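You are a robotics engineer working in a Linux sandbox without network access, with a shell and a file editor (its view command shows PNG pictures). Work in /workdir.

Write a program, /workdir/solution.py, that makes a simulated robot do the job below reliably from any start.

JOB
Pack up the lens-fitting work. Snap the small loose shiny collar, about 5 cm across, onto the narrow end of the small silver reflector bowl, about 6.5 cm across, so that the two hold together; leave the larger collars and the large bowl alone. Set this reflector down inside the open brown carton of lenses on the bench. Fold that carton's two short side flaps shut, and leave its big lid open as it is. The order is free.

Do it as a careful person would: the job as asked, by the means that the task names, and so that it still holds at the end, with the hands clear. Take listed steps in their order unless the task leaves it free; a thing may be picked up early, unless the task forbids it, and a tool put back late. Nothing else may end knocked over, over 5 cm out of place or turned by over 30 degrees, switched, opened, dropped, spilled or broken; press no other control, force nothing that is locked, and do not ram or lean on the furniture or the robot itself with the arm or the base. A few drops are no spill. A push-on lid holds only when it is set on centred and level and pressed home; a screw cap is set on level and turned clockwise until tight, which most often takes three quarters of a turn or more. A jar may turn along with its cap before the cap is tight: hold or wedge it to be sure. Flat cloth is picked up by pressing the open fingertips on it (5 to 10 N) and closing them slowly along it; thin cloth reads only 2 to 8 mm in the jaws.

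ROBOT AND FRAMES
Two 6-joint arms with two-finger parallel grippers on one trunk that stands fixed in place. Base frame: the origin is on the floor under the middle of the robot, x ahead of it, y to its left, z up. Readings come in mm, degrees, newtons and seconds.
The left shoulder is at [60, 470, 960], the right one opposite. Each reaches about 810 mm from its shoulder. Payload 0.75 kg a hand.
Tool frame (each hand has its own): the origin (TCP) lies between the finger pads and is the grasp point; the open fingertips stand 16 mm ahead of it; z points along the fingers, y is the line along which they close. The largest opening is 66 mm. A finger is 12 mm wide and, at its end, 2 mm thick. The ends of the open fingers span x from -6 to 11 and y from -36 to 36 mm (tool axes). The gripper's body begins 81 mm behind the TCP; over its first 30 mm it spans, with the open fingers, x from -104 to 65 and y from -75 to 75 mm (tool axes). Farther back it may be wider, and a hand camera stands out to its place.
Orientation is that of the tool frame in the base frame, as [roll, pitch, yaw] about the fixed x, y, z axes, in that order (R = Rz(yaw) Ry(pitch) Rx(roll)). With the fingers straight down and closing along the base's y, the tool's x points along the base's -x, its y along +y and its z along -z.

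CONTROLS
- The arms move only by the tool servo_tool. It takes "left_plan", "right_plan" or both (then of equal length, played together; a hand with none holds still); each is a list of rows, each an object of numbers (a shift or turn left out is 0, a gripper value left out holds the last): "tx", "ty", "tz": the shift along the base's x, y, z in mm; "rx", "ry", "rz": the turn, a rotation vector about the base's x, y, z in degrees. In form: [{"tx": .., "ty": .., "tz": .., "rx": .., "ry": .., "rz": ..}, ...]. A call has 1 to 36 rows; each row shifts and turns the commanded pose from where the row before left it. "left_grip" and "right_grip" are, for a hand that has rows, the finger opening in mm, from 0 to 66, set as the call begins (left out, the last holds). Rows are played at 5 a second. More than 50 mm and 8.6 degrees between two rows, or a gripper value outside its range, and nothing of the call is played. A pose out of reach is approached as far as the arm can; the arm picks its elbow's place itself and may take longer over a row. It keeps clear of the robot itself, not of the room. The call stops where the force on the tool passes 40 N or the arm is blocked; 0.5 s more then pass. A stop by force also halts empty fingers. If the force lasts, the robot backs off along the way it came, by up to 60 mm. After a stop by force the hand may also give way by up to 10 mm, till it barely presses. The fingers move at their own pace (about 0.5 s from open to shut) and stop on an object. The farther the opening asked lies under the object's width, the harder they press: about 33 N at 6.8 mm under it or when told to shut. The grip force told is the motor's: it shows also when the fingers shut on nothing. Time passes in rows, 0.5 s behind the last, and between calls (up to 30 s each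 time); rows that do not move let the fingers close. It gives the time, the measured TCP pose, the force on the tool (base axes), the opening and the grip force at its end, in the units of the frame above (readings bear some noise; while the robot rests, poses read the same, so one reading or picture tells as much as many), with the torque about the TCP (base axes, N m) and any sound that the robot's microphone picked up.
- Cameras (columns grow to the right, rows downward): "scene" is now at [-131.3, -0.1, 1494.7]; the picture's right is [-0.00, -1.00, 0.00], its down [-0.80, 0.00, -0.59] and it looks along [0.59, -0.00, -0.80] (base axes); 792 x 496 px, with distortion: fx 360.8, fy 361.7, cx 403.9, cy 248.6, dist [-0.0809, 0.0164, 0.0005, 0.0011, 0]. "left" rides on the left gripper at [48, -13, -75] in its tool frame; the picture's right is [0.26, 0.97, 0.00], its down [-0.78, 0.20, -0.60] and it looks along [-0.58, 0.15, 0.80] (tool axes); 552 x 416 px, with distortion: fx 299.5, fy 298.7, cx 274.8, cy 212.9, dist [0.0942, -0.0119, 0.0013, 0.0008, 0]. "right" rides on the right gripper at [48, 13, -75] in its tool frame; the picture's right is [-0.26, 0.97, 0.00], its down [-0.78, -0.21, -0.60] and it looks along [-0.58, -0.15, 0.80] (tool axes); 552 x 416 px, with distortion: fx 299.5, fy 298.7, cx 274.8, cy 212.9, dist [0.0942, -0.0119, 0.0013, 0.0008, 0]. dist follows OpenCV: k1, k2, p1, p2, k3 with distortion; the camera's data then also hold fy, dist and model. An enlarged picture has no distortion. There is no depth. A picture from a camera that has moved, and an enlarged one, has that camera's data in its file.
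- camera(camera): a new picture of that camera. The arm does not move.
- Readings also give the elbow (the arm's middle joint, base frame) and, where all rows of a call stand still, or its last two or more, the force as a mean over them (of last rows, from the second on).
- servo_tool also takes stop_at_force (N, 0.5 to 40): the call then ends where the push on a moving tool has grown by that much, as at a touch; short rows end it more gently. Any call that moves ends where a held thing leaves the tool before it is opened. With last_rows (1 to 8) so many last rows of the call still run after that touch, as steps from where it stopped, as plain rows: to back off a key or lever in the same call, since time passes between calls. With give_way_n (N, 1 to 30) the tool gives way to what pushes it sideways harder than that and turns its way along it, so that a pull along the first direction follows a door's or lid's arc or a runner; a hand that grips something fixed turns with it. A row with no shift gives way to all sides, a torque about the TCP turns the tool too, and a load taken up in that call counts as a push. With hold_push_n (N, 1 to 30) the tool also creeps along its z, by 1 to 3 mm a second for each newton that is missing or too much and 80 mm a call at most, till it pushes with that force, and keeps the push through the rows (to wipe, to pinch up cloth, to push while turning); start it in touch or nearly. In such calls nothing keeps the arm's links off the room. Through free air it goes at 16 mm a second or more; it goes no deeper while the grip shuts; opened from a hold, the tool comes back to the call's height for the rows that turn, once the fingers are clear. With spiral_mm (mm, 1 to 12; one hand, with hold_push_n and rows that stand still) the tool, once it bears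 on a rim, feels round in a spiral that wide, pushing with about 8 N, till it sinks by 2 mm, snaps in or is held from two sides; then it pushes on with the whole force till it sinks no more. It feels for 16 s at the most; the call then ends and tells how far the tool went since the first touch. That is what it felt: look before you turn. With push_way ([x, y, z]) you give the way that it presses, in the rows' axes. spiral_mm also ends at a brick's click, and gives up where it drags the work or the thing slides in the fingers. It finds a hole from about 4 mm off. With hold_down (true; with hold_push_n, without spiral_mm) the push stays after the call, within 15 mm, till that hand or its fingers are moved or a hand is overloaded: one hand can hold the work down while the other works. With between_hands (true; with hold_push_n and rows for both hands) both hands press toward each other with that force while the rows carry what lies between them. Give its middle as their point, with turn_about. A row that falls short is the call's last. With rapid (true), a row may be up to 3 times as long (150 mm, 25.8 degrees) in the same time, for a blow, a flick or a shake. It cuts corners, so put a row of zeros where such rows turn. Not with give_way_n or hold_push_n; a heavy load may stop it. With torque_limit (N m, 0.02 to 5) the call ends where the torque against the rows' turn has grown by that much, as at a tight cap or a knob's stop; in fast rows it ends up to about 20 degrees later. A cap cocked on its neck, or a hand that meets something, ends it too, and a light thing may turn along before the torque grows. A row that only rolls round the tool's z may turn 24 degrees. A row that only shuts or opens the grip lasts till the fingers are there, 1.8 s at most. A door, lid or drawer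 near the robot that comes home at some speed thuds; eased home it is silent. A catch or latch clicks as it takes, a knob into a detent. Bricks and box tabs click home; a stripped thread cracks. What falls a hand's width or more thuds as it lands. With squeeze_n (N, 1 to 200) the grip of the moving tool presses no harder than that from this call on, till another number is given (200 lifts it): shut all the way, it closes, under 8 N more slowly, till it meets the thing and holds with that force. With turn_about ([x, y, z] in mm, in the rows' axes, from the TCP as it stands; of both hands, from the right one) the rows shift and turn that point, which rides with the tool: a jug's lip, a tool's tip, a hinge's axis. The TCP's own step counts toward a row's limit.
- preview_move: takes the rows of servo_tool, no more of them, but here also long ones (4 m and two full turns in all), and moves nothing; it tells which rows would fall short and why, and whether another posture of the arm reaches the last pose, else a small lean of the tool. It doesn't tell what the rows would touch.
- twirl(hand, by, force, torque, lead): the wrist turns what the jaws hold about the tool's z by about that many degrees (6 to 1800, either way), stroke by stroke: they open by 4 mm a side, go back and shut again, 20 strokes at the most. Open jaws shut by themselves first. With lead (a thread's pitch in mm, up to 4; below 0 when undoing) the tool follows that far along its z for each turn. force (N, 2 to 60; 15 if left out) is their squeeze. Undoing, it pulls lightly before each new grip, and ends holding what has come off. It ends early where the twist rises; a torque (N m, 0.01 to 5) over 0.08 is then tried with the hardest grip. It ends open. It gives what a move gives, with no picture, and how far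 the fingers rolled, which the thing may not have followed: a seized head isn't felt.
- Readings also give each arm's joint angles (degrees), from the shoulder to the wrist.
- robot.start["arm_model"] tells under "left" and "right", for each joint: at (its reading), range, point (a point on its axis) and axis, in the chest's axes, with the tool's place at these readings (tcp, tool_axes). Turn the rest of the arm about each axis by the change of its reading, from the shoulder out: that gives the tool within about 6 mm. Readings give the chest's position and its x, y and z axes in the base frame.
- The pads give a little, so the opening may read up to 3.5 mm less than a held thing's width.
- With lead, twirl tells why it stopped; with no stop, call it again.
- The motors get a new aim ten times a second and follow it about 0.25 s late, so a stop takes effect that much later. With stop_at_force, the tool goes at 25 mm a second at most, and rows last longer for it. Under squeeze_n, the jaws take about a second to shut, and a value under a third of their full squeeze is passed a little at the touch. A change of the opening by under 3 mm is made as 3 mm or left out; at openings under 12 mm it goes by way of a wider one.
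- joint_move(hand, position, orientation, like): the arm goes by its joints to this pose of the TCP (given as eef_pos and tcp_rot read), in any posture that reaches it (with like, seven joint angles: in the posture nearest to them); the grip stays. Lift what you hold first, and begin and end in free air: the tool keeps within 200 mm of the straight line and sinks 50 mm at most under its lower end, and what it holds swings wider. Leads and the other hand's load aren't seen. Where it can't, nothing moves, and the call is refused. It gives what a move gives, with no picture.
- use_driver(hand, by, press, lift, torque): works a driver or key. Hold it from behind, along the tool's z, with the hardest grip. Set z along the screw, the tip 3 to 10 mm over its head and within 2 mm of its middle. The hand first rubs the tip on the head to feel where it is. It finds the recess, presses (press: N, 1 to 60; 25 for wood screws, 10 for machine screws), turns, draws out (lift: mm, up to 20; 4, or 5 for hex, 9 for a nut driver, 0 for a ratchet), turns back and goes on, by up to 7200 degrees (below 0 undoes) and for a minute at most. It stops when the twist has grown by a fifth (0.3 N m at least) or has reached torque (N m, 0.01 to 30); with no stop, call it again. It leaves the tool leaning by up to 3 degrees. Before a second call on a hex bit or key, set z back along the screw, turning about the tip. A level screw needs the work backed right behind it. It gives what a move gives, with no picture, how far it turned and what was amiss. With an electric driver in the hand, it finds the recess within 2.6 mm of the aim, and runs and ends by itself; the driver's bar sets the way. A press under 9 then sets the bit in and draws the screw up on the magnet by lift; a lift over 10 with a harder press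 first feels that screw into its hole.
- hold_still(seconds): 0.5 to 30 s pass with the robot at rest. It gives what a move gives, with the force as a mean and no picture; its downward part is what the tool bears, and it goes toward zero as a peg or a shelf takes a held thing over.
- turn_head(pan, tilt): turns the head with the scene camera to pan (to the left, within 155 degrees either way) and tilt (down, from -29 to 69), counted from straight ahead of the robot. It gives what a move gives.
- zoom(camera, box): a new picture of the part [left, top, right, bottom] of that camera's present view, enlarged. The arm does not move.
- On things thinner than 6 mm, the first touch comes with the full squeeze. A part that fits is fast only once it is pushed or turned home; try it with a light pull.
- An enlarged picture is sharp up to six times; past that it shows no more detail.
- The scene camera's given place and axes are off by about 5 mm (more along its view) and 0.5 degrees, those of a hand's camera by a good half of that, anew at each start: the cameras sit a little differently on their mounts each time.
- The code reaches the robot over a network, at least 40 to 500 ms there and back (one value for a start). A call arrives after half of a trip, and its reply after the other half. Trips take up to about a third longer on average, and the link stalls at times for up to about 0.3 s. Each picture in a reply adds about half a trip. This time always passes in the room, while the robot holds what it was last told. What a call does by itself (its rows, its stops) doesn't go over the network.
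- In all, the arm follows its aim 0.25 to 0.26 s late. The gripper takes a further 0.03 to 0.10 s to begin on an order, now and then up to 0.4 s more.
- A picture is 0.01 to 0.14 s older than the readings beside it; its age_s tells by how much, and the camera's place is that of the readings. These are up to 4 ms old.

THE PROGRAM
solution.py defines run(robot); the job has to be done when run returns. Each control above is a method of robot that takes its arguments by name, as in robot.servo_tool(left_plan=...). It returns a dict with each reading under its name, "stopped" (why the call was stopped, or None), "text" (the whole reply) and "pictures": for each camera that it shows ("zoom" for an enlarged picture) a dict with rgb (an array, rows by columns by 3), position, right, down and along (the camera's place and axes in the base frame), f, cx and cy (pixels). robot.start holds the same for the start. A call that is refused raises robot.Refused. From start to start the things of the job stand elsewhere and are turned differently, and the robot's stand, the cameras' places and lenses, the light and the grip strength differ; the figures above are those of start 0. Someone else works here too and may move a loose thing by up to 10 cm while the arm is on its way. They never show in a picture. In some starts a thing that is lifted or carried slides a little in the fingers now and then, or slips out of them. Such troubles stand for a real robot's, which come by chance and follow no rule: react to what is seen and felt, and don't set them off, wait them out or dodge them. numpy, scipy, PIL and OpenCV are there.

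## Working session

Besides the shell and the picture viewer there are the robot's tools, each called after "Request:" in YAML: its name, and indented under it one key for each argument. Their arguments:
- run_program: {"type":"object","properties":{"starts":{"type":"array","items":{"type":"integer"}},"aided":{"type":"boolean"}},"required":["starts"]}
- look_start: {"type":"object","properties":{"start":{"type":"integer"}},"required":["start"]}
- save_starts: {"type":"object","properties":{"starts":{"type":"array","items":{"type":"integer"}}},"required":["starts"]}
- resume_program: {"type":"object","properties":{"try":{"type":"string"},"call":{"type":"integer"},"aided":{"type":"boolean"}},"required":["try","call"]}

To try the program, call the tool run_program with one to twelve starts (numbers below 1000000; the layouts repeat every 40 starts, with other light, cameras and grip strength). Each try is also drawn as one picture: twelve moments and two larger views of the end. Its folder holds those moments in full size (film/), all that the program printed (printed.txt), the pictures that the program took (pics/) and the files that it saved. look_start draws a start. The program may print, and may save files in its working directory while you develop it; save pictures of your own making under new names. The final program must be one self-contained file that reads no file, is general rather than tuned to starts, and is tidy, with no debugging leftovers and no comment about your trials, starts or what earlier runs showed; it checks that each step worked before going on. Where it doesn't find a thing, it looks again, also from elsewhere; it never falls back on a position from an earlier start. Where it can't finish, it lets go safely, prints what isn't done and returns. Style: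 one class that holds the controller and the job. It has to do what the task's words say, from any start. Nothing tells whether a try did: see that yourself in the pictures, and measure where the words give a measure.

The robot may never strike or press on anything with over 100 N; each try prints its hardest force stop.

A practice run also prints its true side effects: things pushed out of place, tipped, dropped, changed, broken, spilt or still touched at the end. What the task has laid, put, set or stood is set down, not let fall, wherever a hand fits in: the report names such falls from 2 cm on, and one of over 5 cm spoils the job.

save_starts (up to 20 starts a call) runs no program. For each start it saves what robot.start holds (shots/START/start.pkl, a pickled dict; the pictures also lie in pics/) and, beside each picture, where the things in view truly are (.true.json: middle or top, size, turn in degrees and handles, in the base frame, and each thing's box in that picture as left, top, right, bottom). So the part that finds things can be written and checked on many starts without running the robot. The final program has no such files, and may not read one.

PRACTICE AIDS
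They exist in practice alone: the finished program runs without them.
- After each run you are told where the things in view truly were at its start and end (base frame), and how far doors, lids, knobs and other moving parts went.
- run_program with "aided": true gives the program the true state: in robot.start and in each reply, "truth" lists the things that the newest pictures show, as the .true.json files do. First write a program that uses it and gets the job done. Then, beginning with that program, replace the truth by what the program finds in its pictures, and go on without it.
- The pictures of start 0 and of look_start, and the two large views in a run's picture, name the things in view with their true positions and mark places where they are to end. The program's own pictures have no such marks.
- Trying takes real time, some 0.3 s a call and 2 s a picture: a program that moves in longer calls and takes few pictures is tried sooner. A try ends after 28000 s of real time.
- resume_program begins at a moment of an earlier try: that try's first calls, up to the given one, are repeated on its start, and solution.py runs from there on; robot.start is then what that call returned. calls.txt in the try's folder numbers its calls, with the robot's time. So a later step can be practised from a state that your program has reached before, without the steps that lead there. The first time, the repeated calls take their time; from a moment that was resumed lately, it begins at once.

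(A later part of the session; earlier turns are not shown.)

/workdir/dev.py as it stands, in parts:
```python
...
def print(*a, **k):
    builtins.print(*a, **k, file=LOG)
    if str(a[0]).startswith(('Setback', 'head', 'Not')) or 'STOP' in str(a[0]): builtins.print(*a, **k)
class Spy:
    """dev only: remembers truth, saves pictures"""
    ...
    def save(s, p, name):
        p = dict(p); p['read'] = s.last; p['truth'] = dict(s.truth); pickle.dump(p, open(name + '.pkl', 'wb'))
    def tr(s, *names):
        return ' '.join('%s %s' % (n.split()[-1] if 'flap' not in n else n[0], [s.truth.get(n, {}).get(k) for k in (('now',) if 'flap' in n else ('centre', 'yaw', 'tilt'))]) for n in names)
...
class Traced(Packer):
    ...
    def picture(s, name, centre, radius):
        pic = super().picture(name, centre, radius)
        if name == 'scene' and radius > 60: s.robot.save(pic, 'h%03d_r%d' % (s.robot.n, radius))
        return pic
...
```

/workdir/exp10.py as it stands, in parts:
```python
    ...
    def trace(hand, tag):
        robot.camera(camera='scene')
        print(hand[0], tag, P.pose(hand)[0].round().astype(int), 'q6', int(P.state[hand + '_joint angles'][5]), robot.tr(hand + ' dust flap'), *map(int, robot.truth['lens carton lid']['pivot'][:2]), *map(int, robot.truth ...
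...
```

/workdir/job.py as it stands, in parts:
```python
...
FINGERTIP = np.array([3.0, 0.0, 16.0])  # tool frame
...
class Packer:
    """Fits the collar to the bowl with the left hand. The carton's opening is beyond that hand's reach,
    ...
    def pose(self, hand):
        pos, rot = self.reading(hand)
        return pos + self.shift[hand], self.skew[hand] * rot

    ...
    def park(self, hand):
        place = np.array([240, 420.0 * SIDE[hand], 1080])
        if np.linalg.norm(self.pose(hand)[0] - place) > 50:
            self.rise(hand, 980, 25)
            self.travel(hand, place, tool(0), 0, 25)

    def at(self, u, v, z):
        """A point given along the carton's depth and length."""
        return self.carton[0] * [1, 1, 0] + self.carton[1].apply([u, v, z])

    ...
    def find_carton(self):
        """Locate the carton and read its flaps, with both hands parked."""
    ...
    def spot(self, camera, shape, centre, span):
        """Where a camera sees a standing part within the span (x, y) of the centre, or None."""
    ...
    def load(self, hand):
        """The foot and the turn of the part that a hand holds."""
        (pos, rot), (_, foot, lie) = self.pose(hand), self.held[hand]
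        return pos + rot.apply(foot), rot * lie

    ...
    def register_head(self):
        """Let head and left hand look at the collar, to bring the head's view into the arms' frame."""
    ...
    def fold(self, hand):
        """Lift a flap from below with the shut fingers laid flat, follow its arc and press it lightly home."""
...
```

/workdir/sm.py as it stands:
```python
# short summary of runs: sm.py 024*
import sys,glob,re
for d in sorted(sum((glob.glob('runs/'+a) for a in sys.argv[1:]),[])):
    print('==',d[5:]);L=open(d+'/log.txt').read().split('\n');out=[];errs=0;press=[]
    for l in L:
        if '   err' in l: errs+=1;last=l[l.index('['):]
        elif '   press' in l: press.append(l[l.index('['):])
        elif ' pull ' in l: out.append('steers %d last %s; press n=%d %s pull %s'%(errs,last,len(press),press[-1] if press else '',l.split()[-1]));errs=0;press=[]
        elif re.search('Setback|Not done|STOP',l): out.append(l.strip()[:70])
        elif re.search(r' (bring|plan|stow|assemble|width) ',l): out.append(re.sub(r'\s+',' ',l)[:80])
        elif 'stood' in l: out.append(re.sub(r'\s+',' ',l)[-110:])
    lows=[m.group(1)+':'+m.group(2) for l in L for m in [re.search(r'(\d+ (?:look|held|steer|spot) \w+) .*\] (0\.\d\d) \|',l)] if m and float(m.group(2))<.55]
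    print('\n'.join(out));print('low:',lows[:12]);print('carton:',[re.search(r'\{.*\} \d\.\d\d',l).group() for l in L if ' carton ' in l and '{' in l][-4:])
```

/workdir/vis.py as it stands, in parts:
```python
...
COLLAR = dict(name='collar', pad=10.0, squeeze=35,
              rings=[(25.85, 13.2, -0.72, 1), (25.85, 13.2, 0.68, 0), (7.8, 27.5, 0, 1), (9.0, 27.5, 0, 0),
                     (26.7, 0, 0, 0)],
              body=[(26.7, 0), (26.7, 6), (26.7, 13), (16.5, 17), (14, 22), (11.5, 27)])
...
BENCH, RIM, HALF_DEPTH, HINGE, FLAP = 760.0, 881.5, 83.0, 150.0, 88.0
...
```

Request:
run_program:
  starts: [27,2,1,25,35,38]
  aided: true

```text
start 27: the program ran to its end; ended at 540 s after 347 calls; force stops 0; side effects: none; picture: runs/024_start27/film.png
truly, at the start (base frame, mm): reflector bowl middle [604.0, 317.0, 776.0], turned 47.0 degrees; lens carton top [512.0, -118.0, 764.0], turned -90.0 degrees; right dust flap middle [478.0, -305.0, 870.0], turned to 196.1 degrees (shut 0.0, open 190.0); left dust flap middle [545.0, 71.0, 869.0], turned to 193.4 degrees (shut 0.0, open 190.0); lens carton lid middle [380.0, -94.0, 819.0], turned to 232.2 degrees (shut 0.0, open 190.0); tuck flap middle [313.0, -83.0, 754.0], turned to 38.0 degrees (shut 0.0, open 100.0); lens carton middle [512.0, -118.0, 820.0], turned -100.0 degrees; tissue paper middle [484.0, -100.0, 786.0], its own corners [[460.0, -70.0, 779.0], [457.0, -125.0, 792.0], [507.0, -127.0, 796.0], [510.0, -72.0, 780.0]], 100% lying open; tissue paper middle [520.0, -160.0, 793.0], its own corners [[477.0, -144.0, 793.0], [494.0, -198.0, 792.0], [562.0, -176.0, 791.0], [545.0, -122.0, 793.0]], 100% lying open; tissue paper middle [520.0, -210.0, 790.0], its own corners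 [[475.0, -186.0, 798.0], [481.0, -232.0, 770.0], [565.0, -235.0, 785.0], [559.0, -179.0, 788.0]], 92% lying open; tissue paper middle [523.0, -216.0, 794.0], its own corners [[487.0, -186.0, 799.0], [480.0, -237.0, 788.0], [559.0, -242.0, 778.0], [566.0, -196.0, 800.0]], 94% lying open; tissue paper middle [537.0, -75.0, 786.0], its own corners [[494.0, -37.0, 784.0], [488.0, -97.0, 800.0], [581.0, -113.0, 790.0], [588.0, -49.0, 785.0]], 96% lying open; tissue paper middle [544.0, -76.0, 790.0], its own corners [[539.0, -25.0, 788.0], [492.0, -73.0, 790.0], [550.0, -125.0, 793.0], [596.0, -80.0, 785.0]], 99% lying open; lens middle [561.0, -151.0, 790.0], turned -21.0 degrees; lens middle [561.0, -154.0, 787.0], turned -67.0 degrees; tissue paper middle [538.0, -70.0, 782.0], its own corners [[482.0, -57.0, 778.0], [513.0, -116.0, 799.0], [595.0, -85.0, 784.0], [564.0, -21.0, 774.0]], 99% lying open
truly, at the end (base frame, mm): reflector bowl middle [541.0, -167.0, 809.0], turned -166.0 degrees; right dust flap middle [494.0, -211.0, 881.0], turned to -0.0 degrees (shut 0.0, open 190.0); left dust flap middle [533.0, 0.0, 880.0], turned to -0.0 degrees (shut 0.0, open 190.0); right direction switch middle [554.0, -468.0, 1143.0], slid to -0.0 (shut 0.0, open 10.0); electric screwdriver middle [576.0, -455.0, 1085.0], turned -60.0 degrees; right start lever middle [588.0, -476.0, 1057.0], turned to -0.0 degrees (shut 0.0, open 4.0); right torque collar middle [575.0, -455.0, 971.0], turned to 60.0 degrees (shut 0.0, open 200.0); right driver bit middle [574.0, -455.0, 917.0], turned to -0.0 degrees (shut 0.0, open 360.0); tissue paper middle [513.0, -365.0, 762.0], its own corners [[474.0, -346.0, 762.0], [495.0, -405.0, 762.0], [553.0, -383.0, 762.0], [532.0, -325.0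, 762.0]], 100% lying open
truly, parts that move: right dust flap turns from 0 (shut) to 190 (open) degrees: 196.1 at the start, -0 to 197.7 on the way, -0 at the end; left dust flap turns from 0 (shut) to 190 (open) degrees: 193.4 at the start, -0 to 193.4 on the way, -0 at the end; lens carton lid turns from 0 (shut) to 190 (open) degrees: 232.2 at the start, 232.2 to 233.8 on the way, 233.8 at the end; tuck flap turns from 0 (shut) to 100 (open) degrees: 38 at the start, 38 to 38 on the way, 38 at the end; right direction switch slides from 0 (shut) to 10 (open) mm: -0 at the start, -0 to -0 on the way, -0 at the end; right torque collar turns from 0 (shut) to 200 (open) degrees: 60 at the start, 60 to 60 on the way, 60 at the end; right driver bit turns from 0 (shut) to 360 (open) degrees: -0 at the start, -0 to -0 on the way, -0 at the end; right start lever turns from 0 (shut) to 4 (open) degrees: -0 at the start, -0 to -0 on the way, -0 at the end
Setback: the bowl is not where it was seen
head [-7.   9.8 13.7] flaps {1: 2.0, -1: 0.0} skew [array([ 0.5, -0.2, -0. ]), array([1.7, 0.7, 0. ])] {'left': array([0. , 0. , 1.6]), 'right': array([-0.2, -2.8,  4.3])}

start 2: the program ran to its end; ended at 417 s after 300 calls; force stops 0; side effects: none; picture: runs/024_start2/film.png
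truly, at the start (base frame, mm): reflector bowl middle [563.0, 169.0, 776.0], turned -139.0 degrees; lens carton top [412.0, -118.0, 764.0], turned -90.0 degrees; right dust flap middle [378.0, -305.0, 870.0], turned to 196.1 degrees (shut 0.0, open 190.0); left dust flap middle [445.0, 71.0, 869.0], turned to 193.4 degrees (shut 0.0, open 190.0); lens carton lid middle [280.0, -94.0, 819.0], turned to 232.2 degrees (shut 0.0, open 190.0); electric screwdriver middle [476.0, -455.0, 1085.0], turned -60.0 degrees; lens middle [383.0, 10.0, 777.0], turned -22.0 degrees; lens middle [355.0, -184.0, 790.0], turned -83.0 degrees; lens middle [382.0, 9.0, 774.0], turned -54.0 degrees; lens middle [357.0, -184.0, 787.0], turned -76.0 degrees; lens middle [385.0, 9.0, 771.0], turned -63.0 degrees; lens middle [357.0, -185.0, 784.0], turned -87.0 degrees; lens middle [385.0, 10.0, 768.0], turned -42.0 degrees; lens carton middle [412.0, -117.0, 820.0], turned -100.0 degrees; lens middle [355.0, -183.0, 781.0], turned -23.0 degrees; lens middle [365.0, -135.0, 787.0], turned -73.0 degrees
truly, at the end (base frame, mm): reflector bowl middle [436.0, -155.0, 809.0], turned 169.0 degrees; lens carton top [413.0, -117.0, 764.0], turned -90.0 degrees; right dust flap middle [394.0, -221.0, 882.0], turned to -0.0 degrees (shut 0.0, open 190.0); left dust flap middle [431.0, -11.0, 880.0], turned to -0.0 degrees (shut 0.0, open 190.0); right direction switch middle [454.0, -468.0, 1143.0], slid to -0.0 (shut 0.0, open 10.0); electric screwdriver middle [476.0, -455.0, 1085.0], turned -60.0 degrees; right start lever middle [488.0, -476.0, 1057.0], turned to -0.0 degrees (shut 0.0, open 4.0); right torque collar middle [475.0, -455.0, 971.0], turned to 60.0 degrees (shut 0.0, open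 200.0); right driver bit middle [475.0, -455.0, 917.0], turned to -0.0 degrees (shut 0.0, open 360.0); tissue paper middle [414.0, -365.0, 762.0], its own corners [[374.0, -346.0, 762.0], [395.0, -405.0, 762.0], [453.0, -383.0, 762.0], [432.0, -325.0, 762.0]], 100% lying open; lens middle [356.0, -182.0, 790.0], turned -83.0 degrees; lens middle [358.0, -183.0, 787.0], turned -76.0 degrees; tissue paper middle [422.0, -216.0, 793.0], its own corners [[386.0, -188.0, 800.0], [380.0, -238.0, 786.0], [460.0, -241.0, 778.0], [465.0, -194.0, 799.0]], 94% lying open; lens middle [357.0, -182.0, 781.0], turned -23.0 degrees; tissue paper middle [419.0, -210.0, 789.0], its own corners [[373.0, -188.0, 795.0], [381.0, -234.0, 770.0], [465.0, -234.0, 784.0], [458.0, -178.0, 789.0]], 91% lying open; reflector collar middle [437.0, -156.0, 832.0], turned 103.0 degrees
truly, parts that move: right dust flap turns from 0 (shut) to 190 (open) degrees: 196.1 at the start, -0 to 197.1 on the way, -0 at the end; left dust flap turns from 0 (shut) to 190 (open) degrees: 193.4 at the start, -0 to 193.4 on the way, -0 at the end; lens carton lid turns from 0 (shut) to 190 (open) degrees: 232.2 at the start, 232.2 to 233.6 on the way, 233.6 at the end; right torque collar turns from 0 (shut) to 200 (open) degrees: 60 at the start, 60 to 60 on the way, 60 at the end; right driver bit turns from 0 (shut) to 360 (open) degrees: -0 at the start, -0 to -0 on the way, -0 at the end; right direction switch slides from 0 (shut) to 10 (open) mm: -0 at the start, -0 to -0 on the way, -0 at the end; right start lever turns from 0 (shut) to 4 (open) degrees: -0 at the start, -0 to -0 on the way, -0 at the end
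head [ 6.5  6.9 -0.4] flaps {1: 0.0, -1: 4.0} skew [array([-1.3,  2.7, -0. ]), array([ 0.1, -1.6, -0. ])] {'left': array([ 0. ,  0. , -2.7]), 'right': array([-2.1, -4.7,  1.4])}

start 1: the program ran to its end; ended at 507 s after 315 calls; force stops 0; side effects: none; picture: runs/024_start1/film.png
truly, at the start (base frame, mm): reflector bowl middle [643.0, 258.0, 776.0], turned 161.0 degrees; lens carton top [462.0, -118.0, 764.0], turned -90.0 degrees; right dust flap middle [428.0, -305.0, 870.0], turned to 196.1 degrees (shut 0.0, open 190.0); left dust flap middle [495.0, 71.0, 869.0], turned to 193.4 degrees (shut 0.0, open 190.0); lens carton lid middle [330.0, -94.0, 819.0], turned to 232.2 degrees (shut 0.0, open 190.0); lens middle [405.0, -184.0, 790.0], turned -83.0 degrees; lens middle [407.0, -184.0, 787.0], turned -76.0 degrees; lens middle [407.0, -185.0, 784.0], turned -87.0 degrees; lens middle [415.0, -135.0, 787.0], turned -73.0 degrees; lens middle [405.0, -183.0, 781.0], turned -23.0 degrees; lens middle [415.0, -137.0, 784.0], turned -78.0 degrees; lens middle [416.0, -135.0, 781.0], turned -77.0 degrees; lens middle [406.0, -183.0, 775.0], turned -82.0 degrees; lens carton middle [462.0, -117.0, 820.0], turned -100.0 degrees; tissue paper middle [434.0, -99.0, 786.0], its own corners [[410.0, -70.0, 779.0], [407.0, -125.0, 792.0], [457.0, -127.0, 796.0], [460.0, -72.0, 780.0]], 100% lying open; tissue paper middle [470.0, -160.0, 793.0], its own corners [[427.0, -144.0, 793.0], [444.0, -198.0, 792.0], [512.0, -175.0, 791.0], [495.0, -122.0, 793.0]], 100% lying open
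truly, at the end (base frame, mm): reflector bowl middle [484.0, -167.0, 809.0], turned -8.0 degrees; right dust flap middle [445.0, -218.0, 882.0], turned to -0.0 degrees (shut 0.0, open 190.0); left dust flap middle [481.0, -8.0, 880.0], turned to -0.0 degrees (shut 0.0, open 190.0); right direction switch middle [504.0, -468.0, 1143.0], slid to -0.0 (shut 0.0, open 10.0); electric screwdriver middle [526.0, -455.0, 1085.0], turned -60.0 degrees; right start lever middle [538.0, -476.0, 1057.0], turned to -0.0 degrees (shut 0.0, open 4.0); right torque collar middle [525.0, -455.0, 971.0], turned to 60.0 degrees (shut 0.0, open 200.0); right driver bit middle [525.0, -455.0, 917.0], turned to -0.0 degrees (shut 0.0, open 360.0); tissue paper middle [464.0, -365.0, 762.0], its own corners [[424.0, -346.0, 762.0], [445.0, -405.0, 762.0], [503.0, -383.0, 762.0], [482.0, -325.0, 762.0]], 100% lying open; tissue paper middle [473.0, -213.0, 792.0], its own corners [[435.0, -184.0, 794.0], [431.0, -237.0, 794.0], [510.0, -240.0, 780.0], [515.0, -190.0, 790.0]], 100% lying open; tissue paper middle [470.0, -208.0, 789.0], its own corners [[424.0, -185.0, 793.0], [431.0, -235.0, 774.0], [515.0, -233.0, 786.0], [508.0, -174.0, 789.0]], 97% lying open; reflector collar middle [485.0, -167.0, 832.0], turned 132.0 degrees; lens carton lid middle [333.0, -91.0, 818.0], turned to 233.7 degrees (shut 0.0, open 190.0)
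truly, parts that move: right dust flap turns from 0 (shut) to 190 (open) degrees: 196.1 at the start, -0 to 197.3 on the way, -0 at the end; left dust flap turns from 0 (shut) to 190 (open) degrees: 193.4 at the start, -0 to 193.4 on the way, -0 at the end; lens carton lid turns from 0 (shut) to 190 (open) degrees: 232.2 at the start, 232.2 to 233.7 on the way, 233.7 at the end; right direction switch slides from 0 (shut) to 10 (open) mm: -0 at the start, -0 to -0 on the way, -0 at the end; right torque collar turns from 0 (shut) to 200 (open) degrees: 60 at the start, 60 to 60 on the way, 60 at the end; right driver bit turns from 0 (shut) to 360 (open) degrees: -0 at the start, -0 to -0 on the way, -0 at the end; tuck flap turns from 0 (shut) to 100 (open) degrees: 38 at the start, 38 to 38 on the way, 38 at the end; right start lever turns from 0 (shut) to 4 (open) degrees: -0 at the start, -0 to -0 on the way, -0 at the end
Setback: the bowl is not where it was seen
head [2.3 1.7 0.4] flaps {1: 2.0, -1: 0.0} skew [array([1.4, 0.5, 0. ]), array([ 0.7, -3.8, -0. ])] {'left': array([0. , 0. , 0.2]), 'right': array([-6.9,  6.8,  2.1])}

start 25: the program ran to its end; ended at 564 s after 299 calls; force stops 0; side effects: none; picture: runs/024_start25/film.png
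truly, at the start (base frame, mm): lens carton top [462.0, -68.0, 764.0], turned -90.0 degrees; right dust flap middle [428.0, -255.0, 870.0], turned to 196.1 degrees (shut 0.0, open 190.0); left dust flap middle [495.0, 121.0, 869.0], turned to 193.4 degrees (shut 0.0, open 190.0); lens carton lid middle [330.0, -44.0, 819.0], turned to 232.2 degrees (shut 0.0, open 190.0); tuck flap middle [263.0, -33.0, 754.0], turned to 38.0 degrees (shut 0.0, open 100.0); lens carton middle [462.0, -68.0, 820.0], turned -100.0 degrees; tissue paper middle [434.0, -50.0, 786.0], its own corners [[410.0, -20.0, 779.0], [407.0, -75.0, 792.0], [457.0, -77.0, 796.0], [460.0, -22.0, 780.0]], 100% lying open; tissue paper middle [470.0, -110.0, 793.0], its own corners [[427.0, -94.0, 793.0], [444.0, -148.0, 792.0], [512.0, -126.0, 791.0], [495.0, -72.0, 793.0]], 100% lying open; tissue paper middle [470.0, -160.0, 790.0], its own corners [[425.0, -136.0, 798.0], [431.0, -182.0, 770.0], [515.0, -185.0, 785.0], [509.0, -129.0, 788.0]], 92% lying open; tissue paper middle [473.0, -166.0, 794.0], its own corners [[437.0, -136.0, 799.0], [430.0, -187.0, 788.0], [509.0, -192.0, 778.0], [516.0, -146.0, 800.0]], 94% lying open; tissue paper middle [487.0, -25.0, 786.0], its own corners [[444.0, 13.0, 784.0], [438.0, -47.0, 800.0], [531.0, -63.0, 790.0], [538.0, 1.0, 785.0]], 96% lying open; tissue paper middle [494.0, -26.0, 790.0], its own corners [[489.0, 25.0, 788.0], [442.0, -23.0, 790.0], [500.0, -75.0, 793.0], [546.0, -30.0, 785.0]], 99% lying open; lens middle [511.0, -101.0, 790.0], turned -21.0 degrees; tissue paper middle [488.0, -20.0, 782.0], its own corners [[432.0, -7.0, 778.0], [463.0, -66.0, 799.0], [545.0, -35.0, 784.0], [514.0, 29.0, 774.0]], 99% lying open; lens middle [511.0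, -104.0, 787.0], turned -67.0 degrees; lens middle [512.0, -103.0, 784.0], turned -72.0 degrees
truly, at the end (base frame, mm): reflector bowl middle [485.0, -106.0, 809.0], turned -166.0 degrees; right dust flap middle [449.0, -149.0, 881.0], turned to -0.0 degrees (shut 0.0, open 190.0); left dust flap middle [487.0, 62.0, 880.0], turned to -0.0 degrees (shut 0.0, open 190.0); right direction switch middle [504.0, -418.0, 1143.0], slid to -0.0 (shut 0.0, open 10.0); electric screwdriver middle [526.0, -405.0, 1085.0], turned -60.0 degrees; right start lever middle [538.0, -426.0, 1057.0], turned to -0.0 degrees (shut 0.0, open 4.0); right torque collar middle [525.0, -405.0, 971.0], turned to 60.0 degrees (shut 0.0, open 200.0); right driver bit middle [524.0, -405.0, 917.0], turned to -0.0 degrees (shut 0.0, open 360.0); tissue paper middle [463.0, -315.0, 762.0], its own corners [[424.0, -296.0, 762.0], [445.0, -355.0, 762.0], [503.0, -333.0, 762.0], [482.0, -275.0, 762.0]], 100% lying open; tissue paper middle [510.0, 256.0, 762.0], its own corners [[501.0, 253.0, 764.0], [506.0, 247.0, 760.0], [519.0, 258.0, 760.0], [513.0, 265.0, 760.0]], 100% lying open
truly, parts that move: right dust flap turns from 0 (shut) to 190 (open) degrees: 196.1 at the start, -0 to 198.7 on the way, -0 at the end; left dust flap turns from 0 (shut) to 190 (open) degrees: 193.4 at the start, -0 to 193.4 on the way, -0 at the end; lens carton lid turns from 0 (shut) to 190 (open) degrees: 232.2 at the start, 232.2 to 234.5 on the way, 234.5 at the end; tuck flap turns from 0 (shut) to 100 (open) degrees: 38 at the start, 38 to 38 on the way, 38 at the end; right direction switch slides from 0 (shut) to 10 (open) mm: -0 at the start, -0 to -0 on the way, -0 at the end; right torque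 collar turns from 0 (shut) to 200 (open) degrees: 60 at the start, 60 to 60 on the way, 60 at the end; right driver bit turns from 0 (shut) to 360 (open) degrees: -0 at the start, -0 to -0 on the way, -0 at the end; right start lever turns from 0 (shut) to 4 (open) degrees: -0 at the start, -0 to -0 on the way, -0 at the end
head [-10.6  -0.2   0.3] flaps {1: 0.0, -1: 2.0} skew [array([-2.5,  0.4, -0. ]), array([0.5, 0.7, 0. ])] {'left': array([ 0. ,  0. , -0.8]), 'right': array([-1.4, -7.1,  0.7])}

start 35: the program ran to its end; ended at 442 s after 296 calls; force stops 0; side effects: none; picture: runs/024_start35/film.png
truly, at the start (base frame, mm): reflector bowl middle [442.0, 182.0, 776.0], turned -95.0 degrees; lens carton top [412.0, -68.0, 764.0], turned -90.0 degrees; right dust flap middle [378.0, -255.0, 870.0], turned to 196.1 degrees (shut 0.0, open 190.0); left dust flap middle [445.0, 121.0, 869.0], turned to 193.4 degrees (shut 0.0, open 190.0); lens carton lid middle [280.0, -44.0, 819.0], turned to 232.2 degrees (shut 0.0, open 190.0); lens middle [355.0, -134.0, 790.0], turned -83.0 degrees; lens middle [365.0, -85.0, 787.0], turned -73.0 degrees; lens middle [357.0, -134.0, 787.0], turned -76.0 degrees; lens middle [365.0, -87.0, 784.0], turned -78.0 degrees; lens carton middle [412.0, -68.0, 820.0], turned -100.0 degrees; lens middle [357.0, -135.0, 784.0], turned -87.0 degrees; lens middle [366.0, -85.0, 781.0], turned -77.0 degrees; lens middle [355.0, -134.0, 781.0], turned -23.0 degrees; lens middle [365.0, -86.0, 778.0], turned -4.0 degrees; tissue paper middle [384.0, -50.0, 786.0], its own corners [[360.0, -20.0, 779.0], [357.0, -75.0, 792.0], [407.0, -77.0, 796.0], [410.0, -22.0, 780.0]], 100% lying open; lens middle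 [356.0, -135.0, 778.0], turned -66.0 degrees
truly, at the end (base frame, mm): reflector bowl middle [434.0, -98.0, 809.0], turned 177.0 degrees; lens carton top [413.0, -66.0, 764.0], turned -90.0 degrees; right dust flap middle [394.0, -170.0, 882.0], turned to -0.0 degrees (shut 0.0, open 190.0); left dust flap middle [431.0, 41.0, 880.0], turned to -0.0 degrees (shut 0.0, open 190.0); right direction switch middle [454.0, -418.0, 1143.0], slid to -0.0 (shut 0.0, open 10.0); electric screwdriver middle [476.0, -405.0, 1085.0], turned -60.0 degrees; right start lever middle [488.0, -426.0, 1057.0], turned to -0.0 degrees (shut 0.0, open 4.0); right torque collar middle [475.0, -405.0, 971.0], turned to 60.0 degrees (shut 0.0, open 200.0); right driver bit middle [474.0, -405.0, 917.0], turned to -0.0 degrees (shut 0.0, open 360.0); tissue paper middle [413.0, -315.0, 762.0], its own corners [[374.0, -296.0, 762.0], [395.0, -355.0, 762.0], [453.0, -333.0, 762.0], [432.0, -275.0, 762.0]], 100% lying open; tissue paper middle [460.0, 256.0, 762.0], its own corners [[451.0, 253.0, 764.0], [456.0, 247.0, 760.0], [469.0, 258.0, 760.0], [463.0, 265.0, 760.0]], 100% lying open; tissue paper middle [421.0, -166.0, 793.0], its own corners [[385.0, -136.0, 802.0], [377.0, -186.0, 786.0], [457.0, -193.0, 778.0], [464.0, -146.0, 800.0]], 93% lying open; tissue paper middle [418.0, -159.0, 790.0], its own corners [[373.0, -135.0, 796.0], [379.0, -181.0, 769.0], [462.0, -184.0, 785.0], [457.0, -129.0, 789.0]], 92% lying open; large reflector collar middle [518.0, 602.0, 780.0], turned -22.0 degrees
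truly, parts that move: right dust flap turns from 0 (shut) to 190 (open) degrees: 196.1 at the start, -0 to 197.2 on the way, -0 at the end; left dust flap turns from 0 (shut) to 190 (open) degrees: 193.4 at the start, -0 to 193.4 on the way, -0 at the end; lens carton lid turns from 0 (shut) to 190 (open) degrees: 232.2 at the start, 232.2 to 232.9 on the way, 232.9 at the end; right torque collar turns from 0 (shut) to 200 (open) degrees: 60 at the start, 60 to 60 on the way, 60 at the end; right driver bit turns from 0 (shut) to 360 (open) degrees: -0 at the start, -0 to -0 on the way, -0 at the end; right direction switch slides from 0 (shut) to 10 (open) mm: -0 at the start, -0 to -0 on the way, -0 at the end; right start lever turns from 0 (shut) to 4 (open) degrees: -0 at the start, -0 to -0 on the way, -0 at the end
head [ 2.5 -0.2 11.4] flaps {1: 2.0, -1: 2.0} skew [array([-1.1, -0.2,  0. ]), array([ 2.7, -1.4,  0. ])] {'left': array([ 0. ,  0. , -0.3]), 'right': array([-5. ,  4.9,  4.4])}

start 38: the program ran to its end; ended at 533 s after 305 calls; force stops 0; side effects: none; picture: runs/024_start38/film.png
truly, at the start (base frame, mm): lens carton top [462.0, -68.0, 764.0], turned -90.0 degrees; right dust flap middle [428.0, -255.0, 870.0], turned to 196.1 degrees (shut 0.0, open 190.0); left dust flap middle [495.0, 121.0, 869.0], turned to 193.4 degrees (shut 0.0, open 190.0); lens carton lid middle [330.0, -44.0, 819.0], turned to 232.2 degrees (shut 0.0, open 190.0); tuck flap middle [263.0, -33.0, 754.0], turned to 38.0 degrees (shut 0.0, open 100.0); lens carton middle [462.0, -68.0, 820.0], turned -100.0 degrees; tissue paper middle [434.0, -50.0, 786.0], its own corners [[410.0, -20.0, 779.0], [407.0, -75.0, 792.0], [457.0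, -77.0, 796.0], [460.0, -22.0, 780.0]], 100% lying open; tissue paper middle [470.0, -110.0, 793.0], its own corners [[427.0, -94.0, 793.0], [444.0, -148.0, 792.0], [512.0, -126.0, 791.0], [495.0, -72.0, 793.0]], 100% lying open; tissue paper middle [470.0, -160.0, 790.0], its own corners [[425.0, -136.0, 798.0], [431.0, -182.0, 770.0], [515.0, -185.0, 785.0], [509.0, -129.0, 788.0]], 92% lying open; tissue paper middle [473.0, -166.0, 794.0], its own corners [[437.0, -136.0, 799.0], [430.0, -187.0, 788.0], [509.0, -192.0, 778.0], [516.0, -146.0, 800.0]], 94% lying open; tissue paper middle [487.0, -25.0, 786.0], its own corners [[444.0, 13.0, 784.0], [438.0, -47.0, 800.0], [531.0, -63.0, 790.0], [538.0, 1.0, 785.0]], 96% lying open; tissue paper middle [494.0, -26.0, 790.0], its own corners [[489.0, 25.0, 788.0], [442.0, -23.0, 790.0], [500.0, -75.0, 793.0], [546.0, -30.0, 785.0]], 99% lying open; tissue paper middle [488.0, -20.0, 782.0], its own corners [[432.0, -7.0, 778.0], [463.0, -66.0, 799.0], [545.0, -35.0, 784.0], [514.0, 29.0, 774.0]], 99% lying open; lens middle [511.0, -101.0, 790.0], turned -21.0 degrees; lens middle [511.0, -104.0, 787.0], turned -67.0 degrees; lens middle [512.0, -103.0, 784.0], turned -72.0 degrees
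truly, at the end (base frame, mm): reflector bowl middle [493.0, -86.0, 809.0], turned 6.0 degrees; right dust flap middle [446.0, -157.0, 881.0], turned to -0.0 degrees (shut 0.0, open 190.0); left dust flap middle [485.0, 53.0, 880.0], turned to -0.0 degrees (shut 0.0, open 190.0); right direction switch middle [504.0, -418.0, 1143.0], slid to -0.0 (shut 0.0, open 10.0); electric screwdriver middle [526.0, -405.0, 1085.0], turned -60.0 degrees; right start lever middle [538.0, -426.0, 1057.0], turned to -0.0 degrees (shut 0.0, open 4.0); right torque collar middle [525.0, -405.0, 971.0], turned to 60.0 degrees (shut 0.0, open 200.0); right driver bit middle [524.0, -405.0, 917.0], turned to -0.0 degrees (shut 0.0, open 360.0); tissue paper middle [463.0, -315.0, 762.0], its own corners [[424.0, -296.0, 762.0], [445.0, -355.0, 762.0], [503.0, -333.0, 762.0], [482.0, -275.0, 762.0]], 100% lying open; tissue paper middle [510.0, 256.0, 762.0], its own corners [[501.0, 253.0, 764.0], [506.0, 247.0, 760.0], [519.0, 258.0, 760.0], [513.0, 265.0, 760.0]], 100% lying open
truly, parts that move: right dust flap turns from 0 (shut) to 190 (open) degrees: 196.1 at the start, -0 to 197.7 on the way, -0 at the end; left dust flap turns from 0 (shut) to 190 (open) degrees: 193.4 at the start, -0 to 193.4 on the way, -0 at the end; lens carton lid turns from 0 (shut) to 190 (open) degrees: 232.2 at the start, 232.2 to 234.5 on the way, 234.5 at the end; tuck flap turns from 0 (shut) to 100 (open) degrees: 38 at the start, 38 to 38 on the way, 38 at the end; right direction switch slides from 0 (shut) to 10 (open) mm: -0 at the start, -0 to -0 on the way, -0 at the end; right torque collar turns from 0 (shut) to 200 (open) degrees: 60 at the start, 60 to 60 on the way, 60 at the end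; right driver bit turns from 0 (shut) to 360 (open) degrees: -0 at the start, -0 to -0 on the way, -0 at the end; right start lever turns from 0 (shut) to 4 (open) degrees: -0 at the start, -0 to -0 on the way, -0 at the end
Setback: the bowl is not where it was seen
head [ 5.3 -5.4  4.6] flaps {1: 0.0, -1: 0.0} skew [array([ 1.2,  0.1, -0. ]), array([-0.3,  3.7,  0.1])] {'left': array([0. , 0. , 0.4]), 'right': array([ 6.1, -8.8,  0.1])}
```

```bash
cd /workdir; cp solution.py good2.py; python3 sm.py '024*' | cut -c1-150; grep -h carton runs/024_start25/log.txt | cut -c1-110
```

```text
== 024_start1
#80 width 60.1
#82 bring 16.0 [-19.8 20. ] -48.43 [509. 302.7 760. ]
1.5 3.8 1.8 0.6 #91 stood [510.5 301.3 761.1]
Setback: the bowl is not where it was seen
#123 assemble -44.04 [-44.9 0. ]
#138 width 51.5
steers 16 last [-0.4  0.1  0.1]; press n=4 [ 0.5 -0.1 -4. ] [-15.4, 5.0, 13.2] pull 0.75
0.6 2.8 2.4 3.1 2.4 #189 stood [563.2 285.2 760.8]
#202 plan [-50.8 25. ] [48.2 20. ] 40.49 [-0.1 25. ]
#215 width 52.1
4.1 3.8 0.5 1.6 0.4 -0.1 #229 stood [461.1 -24. 880.7]
#255 width 51.8
#257 stow [ 30. -50. -93.5] -10 20 23.32
1.4 2.2 0.7 4.5 0.4 3.4 4.5 2.0 2.7 1.1 0.3 0.8 0.1 #277 stood [ 481.5 -171.2 794.5]
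low: ['12 look bowl:0.31']
carton: ['{1: 2.0, -1: 195.0} 0.91', '{1: 2.0, -1: 195.0} 0.90', '{1: 0.0, -1: 0.0} 0.90', '{1: 2.0, -1: 0.0} 0.90']
== 024_start2
#79 width 56.7
#81 bring 27.0 [-51.2 10. ] 64.31 [500.2 276.9 760. ]
2.5 2.9 2.4 0.1 0.9 #90 stood [498.6 277.8 761.4]
#107 assemble -23.61 [-24.9 0. ]
#119 width 50.8
steers 12 last [ 0.2  0.1 -0.1]; press n=6 [ 1.2  0.3 -4.2] [-14.6, 8.1, 27.4] pull 0.81
1.1 3.1 3.5 2.0 #161 stood [498.5 279.6 760. ]
#173 plan [-54.8 20. ] [51.5 10. ] 36.89 [ 8.4 20. ]
#187 width 50.5
0.0 0.4 2.2 2.6 5.0 2.6 0.9 2.0 1.1 0.3 0.2 -0.1 #209 stood [412.8 -29.3 882.6]
#239 width 51.0
#241 stow [ 30. -39.9 -93.5] -10 15 26.85
1.9 1.6 1.6 2.1 3.7 2.3 3.3 3.2 1.4 1.4 0.9 0.1 0.2 #261 stood [ 438. -165.7 793. ]
low: []
carton: ['{1: 4.0, -1: 195.0} 0.92', '{1: 4.0, -1: 195.0} 0.92', '{1: 4.0, -1: 4.0} 0.94', '{1: 0.0, -1: 4.0} 0.94']
== 024_start25
#80 width 56.6
#82 bring 27.0 [-90.9 30. ] -99.74 [518.4 340.8 760. ]
3.0 0.4 0.3 1.1 0.1 #94 stood [518.6 340.8 761.6]
#112 assemble -7.18 [12.4 0. ]
#123 width 50.2
steers 10 last [0.4 0.4 0. ]; press n=5 [ 1.3  0.4 -3.4] [-1.7, 1.9, 24.4] pull 0.89
0.6 2.4 2.3 3.2 #161 stood [520.3 343.4 761. ]
#173 plan [-47.9 20. ] [51.1 30. ] 40.5 [32.8 20. ]
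#184 width 51.7
0.6 2.6 -0.4 2.1 1.7 1.3 2.7 1.9 0.4 0.1 -0.1 #204 stood [460.7 25.2 886.7]
#230 width 52.1
#232 stow [ 30. -50. -93.5] -10 30 16.13
-1.1 1.6 2.7 0.4 0.6 0.5 1.8 1.5 1.4 0.0 1.4 1.5 3.2 1.8 0.0 0.7 1.1 0.4 #257 stood [ 482.8 -118.8 810. ]
low: ['42 look reflector:0.43']
carton: ['{1: 2.0, -1: 195.0} 0.93', '{1: 2.0, -1: 195.0} 0.91', '{1: 0.0, -1: 2.0} 0.90', '{1: 0.0, -1: 2.0} 0.89']
== 024_start27
#79 width 56.8
#81 bring 27.0 [-43.2 5. ] 77.73 [532.1 384.4 760. ]
2.6 1.5 3.0 #88 stood [531.2 385.4 760.4]
Setback: the bowl is not where it was seen
#125 width 56.8
#127 bring 27.0 [-111.8 0. ] 77.29 [512.2 384.5 760. ]
2.2 3.5 2.5 0.3 0.5 0.3 1.4 #141 stood [512. 385.3 760.5]
#159 assemble -14.16 [-13.6 0. ]
#171 width 50.3
steers 12 last [-0.1  0.1 -0.1]; press n=4 [ 1.1 -0.3 -3.7] [1.4, 0.7, 16.4] pull 0.79
0.5 0.1 1.9 0.9 0.6 1.6 2.7 1.5 #216 stood [508.2 386.9 760.9]
#229 plan [-47.3 35. ] [44.8 30. ] 43.97 [29.9 35. ]
#238 width 51.5
-0.5 -0.8 3.2 3.8 2.5 0.0 0.5 0.5 0.7 #258 stood [514. -20.9 890.3]
#282 width 51.7
#284 stow [ 30.1 -49.9 -93.5] -10 30 16.19
-1.5 -0.6 1.9 0.9 2.8 0.2 0.3 #300 stood [ 535.2 -166.4 817.5]
low: ['13 look bowl:0.09', '54 look reflector:0.39']
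carton: ['{1: 2.0, -1: 195.0} 0.93', '{1: 0.0, -1: 195.0} 0.93', '{1: 2.0, -1: 2.0} 0.94', '{1: 2.0, -1: 0.0} 0.93']
== 024_start35
#77 width 56.6
#79 bring 27.0 [-9.1 0. ] 68.5 [511.6 310.1 760. ]
-0.3 -0.1 1.6 1.6 1.0 0.5 2.6 #93 stood [512.9 310.5 760.8]
#111 assemble -19.42 [-19. 0.]
#124 width 49.9
steers 10 last [-0.4  0.5  0.6]; press n=4 [ 0.9  0.  -2.7] [-3.2, 0.8, 18.5] pull 0.89
1.2 3.5 3.0 1.5 #161 stood [511.4 311.1 760.2]
#174 plan [-51.6 10. ] [54.5 20. ] 36.95 [16.6 10. ]
#184 width 50.7
-1.3 1.2 4.8 3.4 0.7 4.2 0.0 0.3 0.0 0.0 #203 stood [414.7 22. 894.7]
#229 width 51.5
#231 stow [ 30.1 -40. -93.5] -20 20 22.06
-0.8 -0.3 1.9 3.2 0.7 0.9 1.6 2.2 0.1 0.1 1.8 2.3 1.3 0.6 0.8 0.7 0.3 #256 stood [ 439.7 -109.4 812.1]
low: ['42 look reflector:0.39']
carton: ['{1: 0.0, -1: 195.0} 0.90', '{1: 2.0, -1: 195.0} 0.90', '{1: 0.0, -1: 2.0} 0.89', '{1: 2.0, -1: 2.0} 0.88']
== 024_start38
Setback: the bowl is not where it was seen
#97 width 62.2
#100 bring 16.0 [-59.9 45. ] -50.69 [525.2 348. 760. ]
-1.0 2.1 2.0 2.1 3.6 3.1 #112 stood [527.3 347.7 758.9]
#129 assemble -0.21 [16. 0.]
#141 width 50.1
steers 9 last [ 0.3 -0.4 -0.3]; press n=3 [ 0.2  0.8 -4.6] [-5.6, 3.3, 14.0] pull 0.89
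1.2 3.2 2.4 3.2 #175 stood [516.5 338. 759.5]
#187 plan [-47.8 20. ] [50.6 30. ] 40.82 [27.8 20. ]
#199 width 51.8
2.9 3.3 0.5 0.4 0.1 0.0 #212 stood [465.2 21.6 884.2]
#237 width 50.5
#239 stow [ 30. -29.9 -93.5] -10 30 16.02
-0.1 2.9 0.9 2.9 3.3 2.2 3.7 2.3 0.3 0.7 0.7 1.3 #261 stood [ 491.4 -105. 795.5]
low: ['6 look bowl:0.19', '11 held bowl:0.51', '12 held bowl:0.49', '43 look reflector:0.54']
carton: ['{1: 0.0, -1: 195.0} 0.91', '{1: 0.0, -1: 195.0} 0.92', '{1: 0.0, -1: 2.0} 0.94', '{1: 0.0, -1: 0.0} 0.93']
#8 carton [468.5 -67.3 881.5] -10.2 {1: 195.0, -1: 195.0} 0.88 | l [193.4] r [196.1]
#23 carton [458.3 -67.6 881.5] -10.2 {1: 195.0, -1: 195.0} 0.88 | l [193.4] r [196.1]
2.7 1.6 1.7 0.5 2.9 2.6 2.4 1.7 0.3 0.1 0.1 0.1 #56 carton [458.4 -69.  881.5] -10.4 {1: 2.0, -1: 195.0} 0.92 
#58 carton [458.4 -69.2 881.5] -10.4 {1: 0.0, -1: 195.0} 0.93 | l [-0.0] r [197.0]
#101 carton [458.4 -69.1 881.5] -10.4 {1: 2.0, -1: 195.0} 0.93 | l [-0.0] r [197.0]
#167 carton [458.4 -69.1 881.5] -10.4 {1: 2.0, -1: 195.0} 0.93 | l [-0.0] r [197.0]
#212 carton [458.5 -69.1 881.5] -10.5 {1: 2.0, -1: 195.0} 0.93 | l [-0.0] r [197.1]
#265 carton [458.4 -68.9 881.5] -10.4 {1: 2.0, -1: 195.0} 0.91 | l [-0.0] r [197.4]
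0.9 0.3 0.3 0.2 0.3 #297 carton [464.8 -44.2 881.5] -10.3 {1: 0.0, -1: 2.0} 0.90 | l [-0.0] r [-0.0]
#299 carton [464.8 -44.4 881.5] -10.3 {1: 0.0, -1: 2.0} 0.89 | l [-0.0] r [-0.0]
```

```bash
cd /workdir; cat > td.py <<'E'
# all touch-down sequences: step dz / Fz
import pickle,sys,glob,numpy as np
for d in sorted(sum((glob.glob('runs/'+a) for a in sys.argv[1:]),[])):
    T=pickle.load(open(d+'/trace.pkl','rb'));seq=[]
    for (n0,_,r0,_,_),(n,kw,r,txt,goal) in zip(T,T[1:]):
        h='left' if 'left_plan' in kw else 'right';pl=kw[h+'_plan']
        if abs(sum(x.get('tz',0) for x in pl)+3)<1e-6 and pl[-1].get('tz'):
            seq.append('%.1f/%.0f'%(r0[h+'_eef_pos'][2]-r[h+'_eef_pos'][2],r[h+'_contact_force'][2]));z=r[h+'_eef_pos'][2];hh=h
        elif seq:
            if z>825: print(d[5:],n,hh[0],'%.0f'%z,' '.join(seq))
            seq=[]
E
python3 td.py '024*' | cut -c1-230
cat > exp12.py <<'E'

def run(robot):
    robot = Spy(robot); P = Traced(robot)
    P.park('left'); P.park('right'); P.find_carton()
    P.spot('scene', COLLAR, P.at(60, 360, BENCH), (220, 220)); P.register_head(); P.find_carton()
    P.skew['right'] = Rot.from_rotvec([.5, .7, 0], degrees=True); P.shift['right'] = np.array([-1.4, -7.1, .7])
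    step = P.step
    def spy(hand, pos, rot, pace=30.):
        step(hand, pos, rot, pace); p, r = P.pose(hand); tip = p + r.apply(FINGERTIP)
        if tip[2] < 960:
            pic = Packer.picture(P, 'scene', P.at(-20, -190, RIM - 10), 110); robot.save(pic, 'f%03d' % robot.n)
            print(robot.n, 'tip', P.carton[1].inv().apply(tip - P.carton[0]), robot.tr('right dust flap'), robot.truth['right dust flap']['centre'], robot.truth['lens carton']['centre'])
    P.step = spy
    P.fold('right')
E
cat vis.py job.py dev.py exp12.py > solution.py
```

```text
024_start1 52 l 896 0.6/4 2.1/4 1.5/5 1.9/4 2.5/6 2.5/5 2.3/6 4.9/5 2.0/4 2.5/6 0.2/7 0.1/9 0.2/10 0.0/13
024_start1 229 l 923 4.1/5 3.8/5 0.5/6 1.6/4 0.4/5 -0.1/8
024_start1 277 r 834 1.4/4 2.2/3 0.7/5 4.5/4 0.4/6 3.4/6 4.5/6 2.0/6 2.7/6 1.1/8 0.3/10 0.8/12 0.1/12
024_start1 309 r 904 1.4/3 0.6/5 2.2/7 2.9/6 2.5/7 0.2/10 0.2/14 -0.1/17 0.0/20
024_start2 49 l 900 2.8/2 0.4/6 1.8/6 2.8/4 1.9/6 3.6/6 2.6/6 1.9/6 0.1/8 0.1/9 0.1/10 0.2/11
024_start2 209 l 924 0.0/4 0.4/5 2.2/7 2.6/5 5.0/5 2.6/5 0.9/5 2.0/6 1.1/8 0.3/14 0.2/14 -0.1/15
024_start2 261 r 834 1.9/3 1.6/5 1.6/6 2.1/5 3.7/6 2.3/6 3.3/6 3.2/5 1.4/8 1.4/9 0.9/13 0.1/16 0.2/19
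024_start2 294 r 903 2.7/3 2.3/3 0.8/7 3.2/7 2.4/7 1.1/10 0.2/14 0.2/17 0.2/21 0.0/23
024_start25 51 l 898 2.7/2 1.6/2 1.7/4 0.5/6 2.9/6 2.6/6 2.4/5 1.7/8 0.3/10 0.1/12 0.1/14 0.1/16
024_start25 204 l 921 0.6/1 2.6/2 -0.4/1 2.1/3 1.7/2 1.3/3 2.7/2 1.9/2 0.4/5 0.1/7 -0.1/9
024_start25 257 r 837 -1.1/-4 1.6/-2 2.7/-2 0.4/-1 0.6/0 0.5/1 1.8/2 1.5/3 1.4/2 0.0/4 1.4/5 1.5/5 3.2/6 1.8/6 0.0/9 0.7/10 1.1/11 0.4/13
024_start25 293 r 896 1.8/3 1.5/5 1.6/4 1.8/6 3.5/6 2.2/6 3.8/6 0.9/8 0.3/10 0.3/12 0.2/13 0.3/15
024_start27 52 l 895 1.8/4 4.0/4 -0.6/5 3.9/5 1.6/7 3.5/7 2.5/6 3.6/6 2.4/6 2.5/6 2.5/6 0.6/8 0.3/10 0.3/10 -0.1/12
024_start27 258 l 922 -0.5/0 -0.8/4 3.2/5 3.8/6 2.5/5 0.0/4 0.5/7 0.5/10 0.7/11
024_start27 300 r 851 -1.5/-4 -0.6/-0 1.9/1 0.9/-0 2.8/0 0.2/1 0.3/2
024_start27 341 r 892 2.2/4 0.1/5 2.2/6 3.4/6 2.9/7 2.8/6 3.3/6 2.5/6 3.8/7 0.3/8 0.3/9 0.0/11 0.3/14 0.3/16
024_start35 52 l 899 1.1/4 1.4/5 2.5/6 2.5/5 2.6/5 3.6/6 2.5/6 1.3/8 0.1/10 0.2/10 0.1/12 0.1/14
024_start35 203 l 922 -1.3/-2 1.2/3 4.8/3 3.4/2 0.7/1 4.2/3 0.0/3 0.3/6 0.0/8 0.0/9
024_start35 256 r 835 -0.8/-4 -0.3/-2 1.9/-1 3.2/-2 0.7/-1 0.9/0 1.6/0 2.2/1 0.1/3 0.1/4 1.8/4 2.3/4 1.3/5 0.6/9 0.8/9 0.7/12 0.3/16
024_start35 289 r 902 1.8/4 1.7/4 1.0/6 2.8/6 1.7/9 0.1/11 0.1/15 0.1/18 0.0/21
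024_start38 52 l 899 1.4/2 1.4/4 1.3/6 2.5/5 3.2/5 2.5/6 2.7/6 3.7/6 0.5/7 0.2/9 0.2/10 -0.1/12 0.3/12
024_start38 212 l 926 2.9/6 3.3/8 0.5/13 0.4/14 0.1/15 0.0/16
024_start38 261 r 836 -0.1/6 2.9/5 0.9/5 2.9/6 3.3/4 2.2/5 3.7/6 2.3/7 0.3/7 0.7/9 0.7/12 1.3/12
024_start38 299 r 897 1.4/4 0.7/5 1.2/7 3.9/6 2.7/7 2.7/7 4.0/6 2.0/6 3.3/6 0.4/8 0.2/9 0.3/12 0.2/14 0.2/15
```

Request:
run_program:
  starts: [25]
  aided: true

```text
start 25: the program ran to its end; ended at 124 s after 70 calls; force stops 0; side effects: none; picture: runs/025_start25/film.png
truly, at the start (base frame, mm): lens carton top [462.0, -68.0, 764.0], turned -90.0 degrees; right dust flap middle [428.0, -255.0, 870.0], turned to 196.1 degrees (shut 0.0, open 190.0); left dust flap middle [495.0, 121.0, 869.0], turned to 193.4 degrees (shut 0.0, open 190.0); lens carton lid middle [330.0, -44.0, 819.0], turned to 232.2 degrees (shut 0.0, open 190.0); tuck flap middle [263.0, -33.0, 754.0], turned to 38.0 degrees (shut 0.0, open 100.0); lens carton middle [462.0, -68.0, 820.0], turned -100.0 degrees; tissue paper middle [434.0, -50.0, 786.0], its own corners [[410.0, -20.0, 779.0], [407.0, -75.0, 792.0], [457.0, -77.0, 796.0], [460.0, -22.0, 780.0]], 100% lying open; tissue paper middle [470.0, -110.0, 793.0], its own corners [[427.0, -94.0, 793.0], [444.0, -148.0, 792.0], [512.0, -126.0, 791.0], [495.0, -72.0, 793.0]], 100% lying open; tissue paper middle [470.0, -160.0, 790.0], its own corners [[425.0, -136.0, 798.0], [431.0, -182.0, 770.0], [515.0, -185.0, 785.0], [509.0, -129.0, 788.0]], 92% lying open; tissue paper middle [473.0, -166.0, 794.0], its own corners [[437.0, -136.0, 799.0], [430.0, -187.0, 788.0], [509.0, -192.0, 778.0], [516.0, -146.0, 800.0]], 94% lying open; tissue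 paper middle [487.0, -25.0, 786.0], its own corners [[444.0, 13.0, 784.0], [438.0, -47.0, 800.0], [531.0, -63.0, 790.0], [538.0, 1.0, 785.0]], 96% lying open; tissue paper middle [494.0, -26.0, 790.0], its own corners [[489.0, 25.0, 788.0], [442.0, -23.0, 790.0], [500.0, -75.0, 793.0], [546.0, -30.0, 785.0]], 99% lying open; lens middle [511.0, -101.0, 790.0], turned -21.0 degrees; tissue paper middle [488.0, -20.0, 782.0], its own corners [[432.0, -7.0, 778.0], [463.0, -66.0, 799.0], [545.0, -35.0, 784.0], [514.0, 29.0, 774.0]], 99% lying open; lens middle [511.0, -104.0, 787.0], turned -67.0 degrees; lens middle [512.0, -103.0, 784.0], turned -72.0 degrees
truly, at the end (base frame, mm): right dust flap middle [447.0, -148.0, 881.0], turned to -0.0 degrees (shut 0.0, open 190.0); left dust flap middle [501.0, 145.0, 868.0], turned to 194.7 degrees (shut 0.0, open 190.0); right direction switch middle [504.0, -418.0, 1143.0], slid to -0.0 (shut 0.0, open 10.0); electric screwdriver middle [526.0, -405.0, 1085.0], turned -60.0 degrees; right start lever middle [538.0, -426.0, 1057.0], turned to -0.0 degrees (shut 0.0, open 4.0); right torque collar middle [525.0, -405.0, 971.0], turned to 60.0 degrees (shut 0.0, open 200.0); right driver bit middle [524.0, -405.0, 917.0], turned to -0.0 degrees (shut 0.0, open 360.0); tissue paper middle [463.0, -315.0, 762.0], its own corners [[424.0, -296.0, 762.0], [445.0, -355.0, 762.0], [503.0, -333.0, 762.0], [482.0, -275.0, 762.0]], 100% lying open; reflector collar middle [460.0, 260.0, 774.0], turned -90.0 degrees
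truly, parts that move: right dust flap turns from 0 (shut) to 190 (open) degrees: 196.1 at the start, -0 to 196.6 on the way, -0 at the end; left dust flap turns from 0 (shut) to 190 (open) degrees: 193.4 at the start, 193.4 to 194.7 on the way, 194.7 at the end; lens carton lid turns from 0 (shut) to 190 (open) degrees: 232.2 at the start, 232.2 to 233.7 on the way, 233.7 at the end; tuck flap turns from 0 (shut) to 100 (open) degrees: 38 at the start, 38 to 38 on the way, 38 at the end; right direction switch slides from 0 (shut) to 10 (open) mm: -0 at the start, -0 to -0 on the way, -0 at the end; right torque collar turns from 0 (shut) to 200 (open) degrees: 60 at the start, 60 to 60 on the way, 60 at the end; right driver bit turns from 0 (shut) to 360 (open) degrees: -0 at the start, -0 to -0 on the way, -0 at the end; right start lever turns from 0 (shut) to 4 (open) degrees: -0 at the start, -0 to -0 on the way, -0 at the end
```

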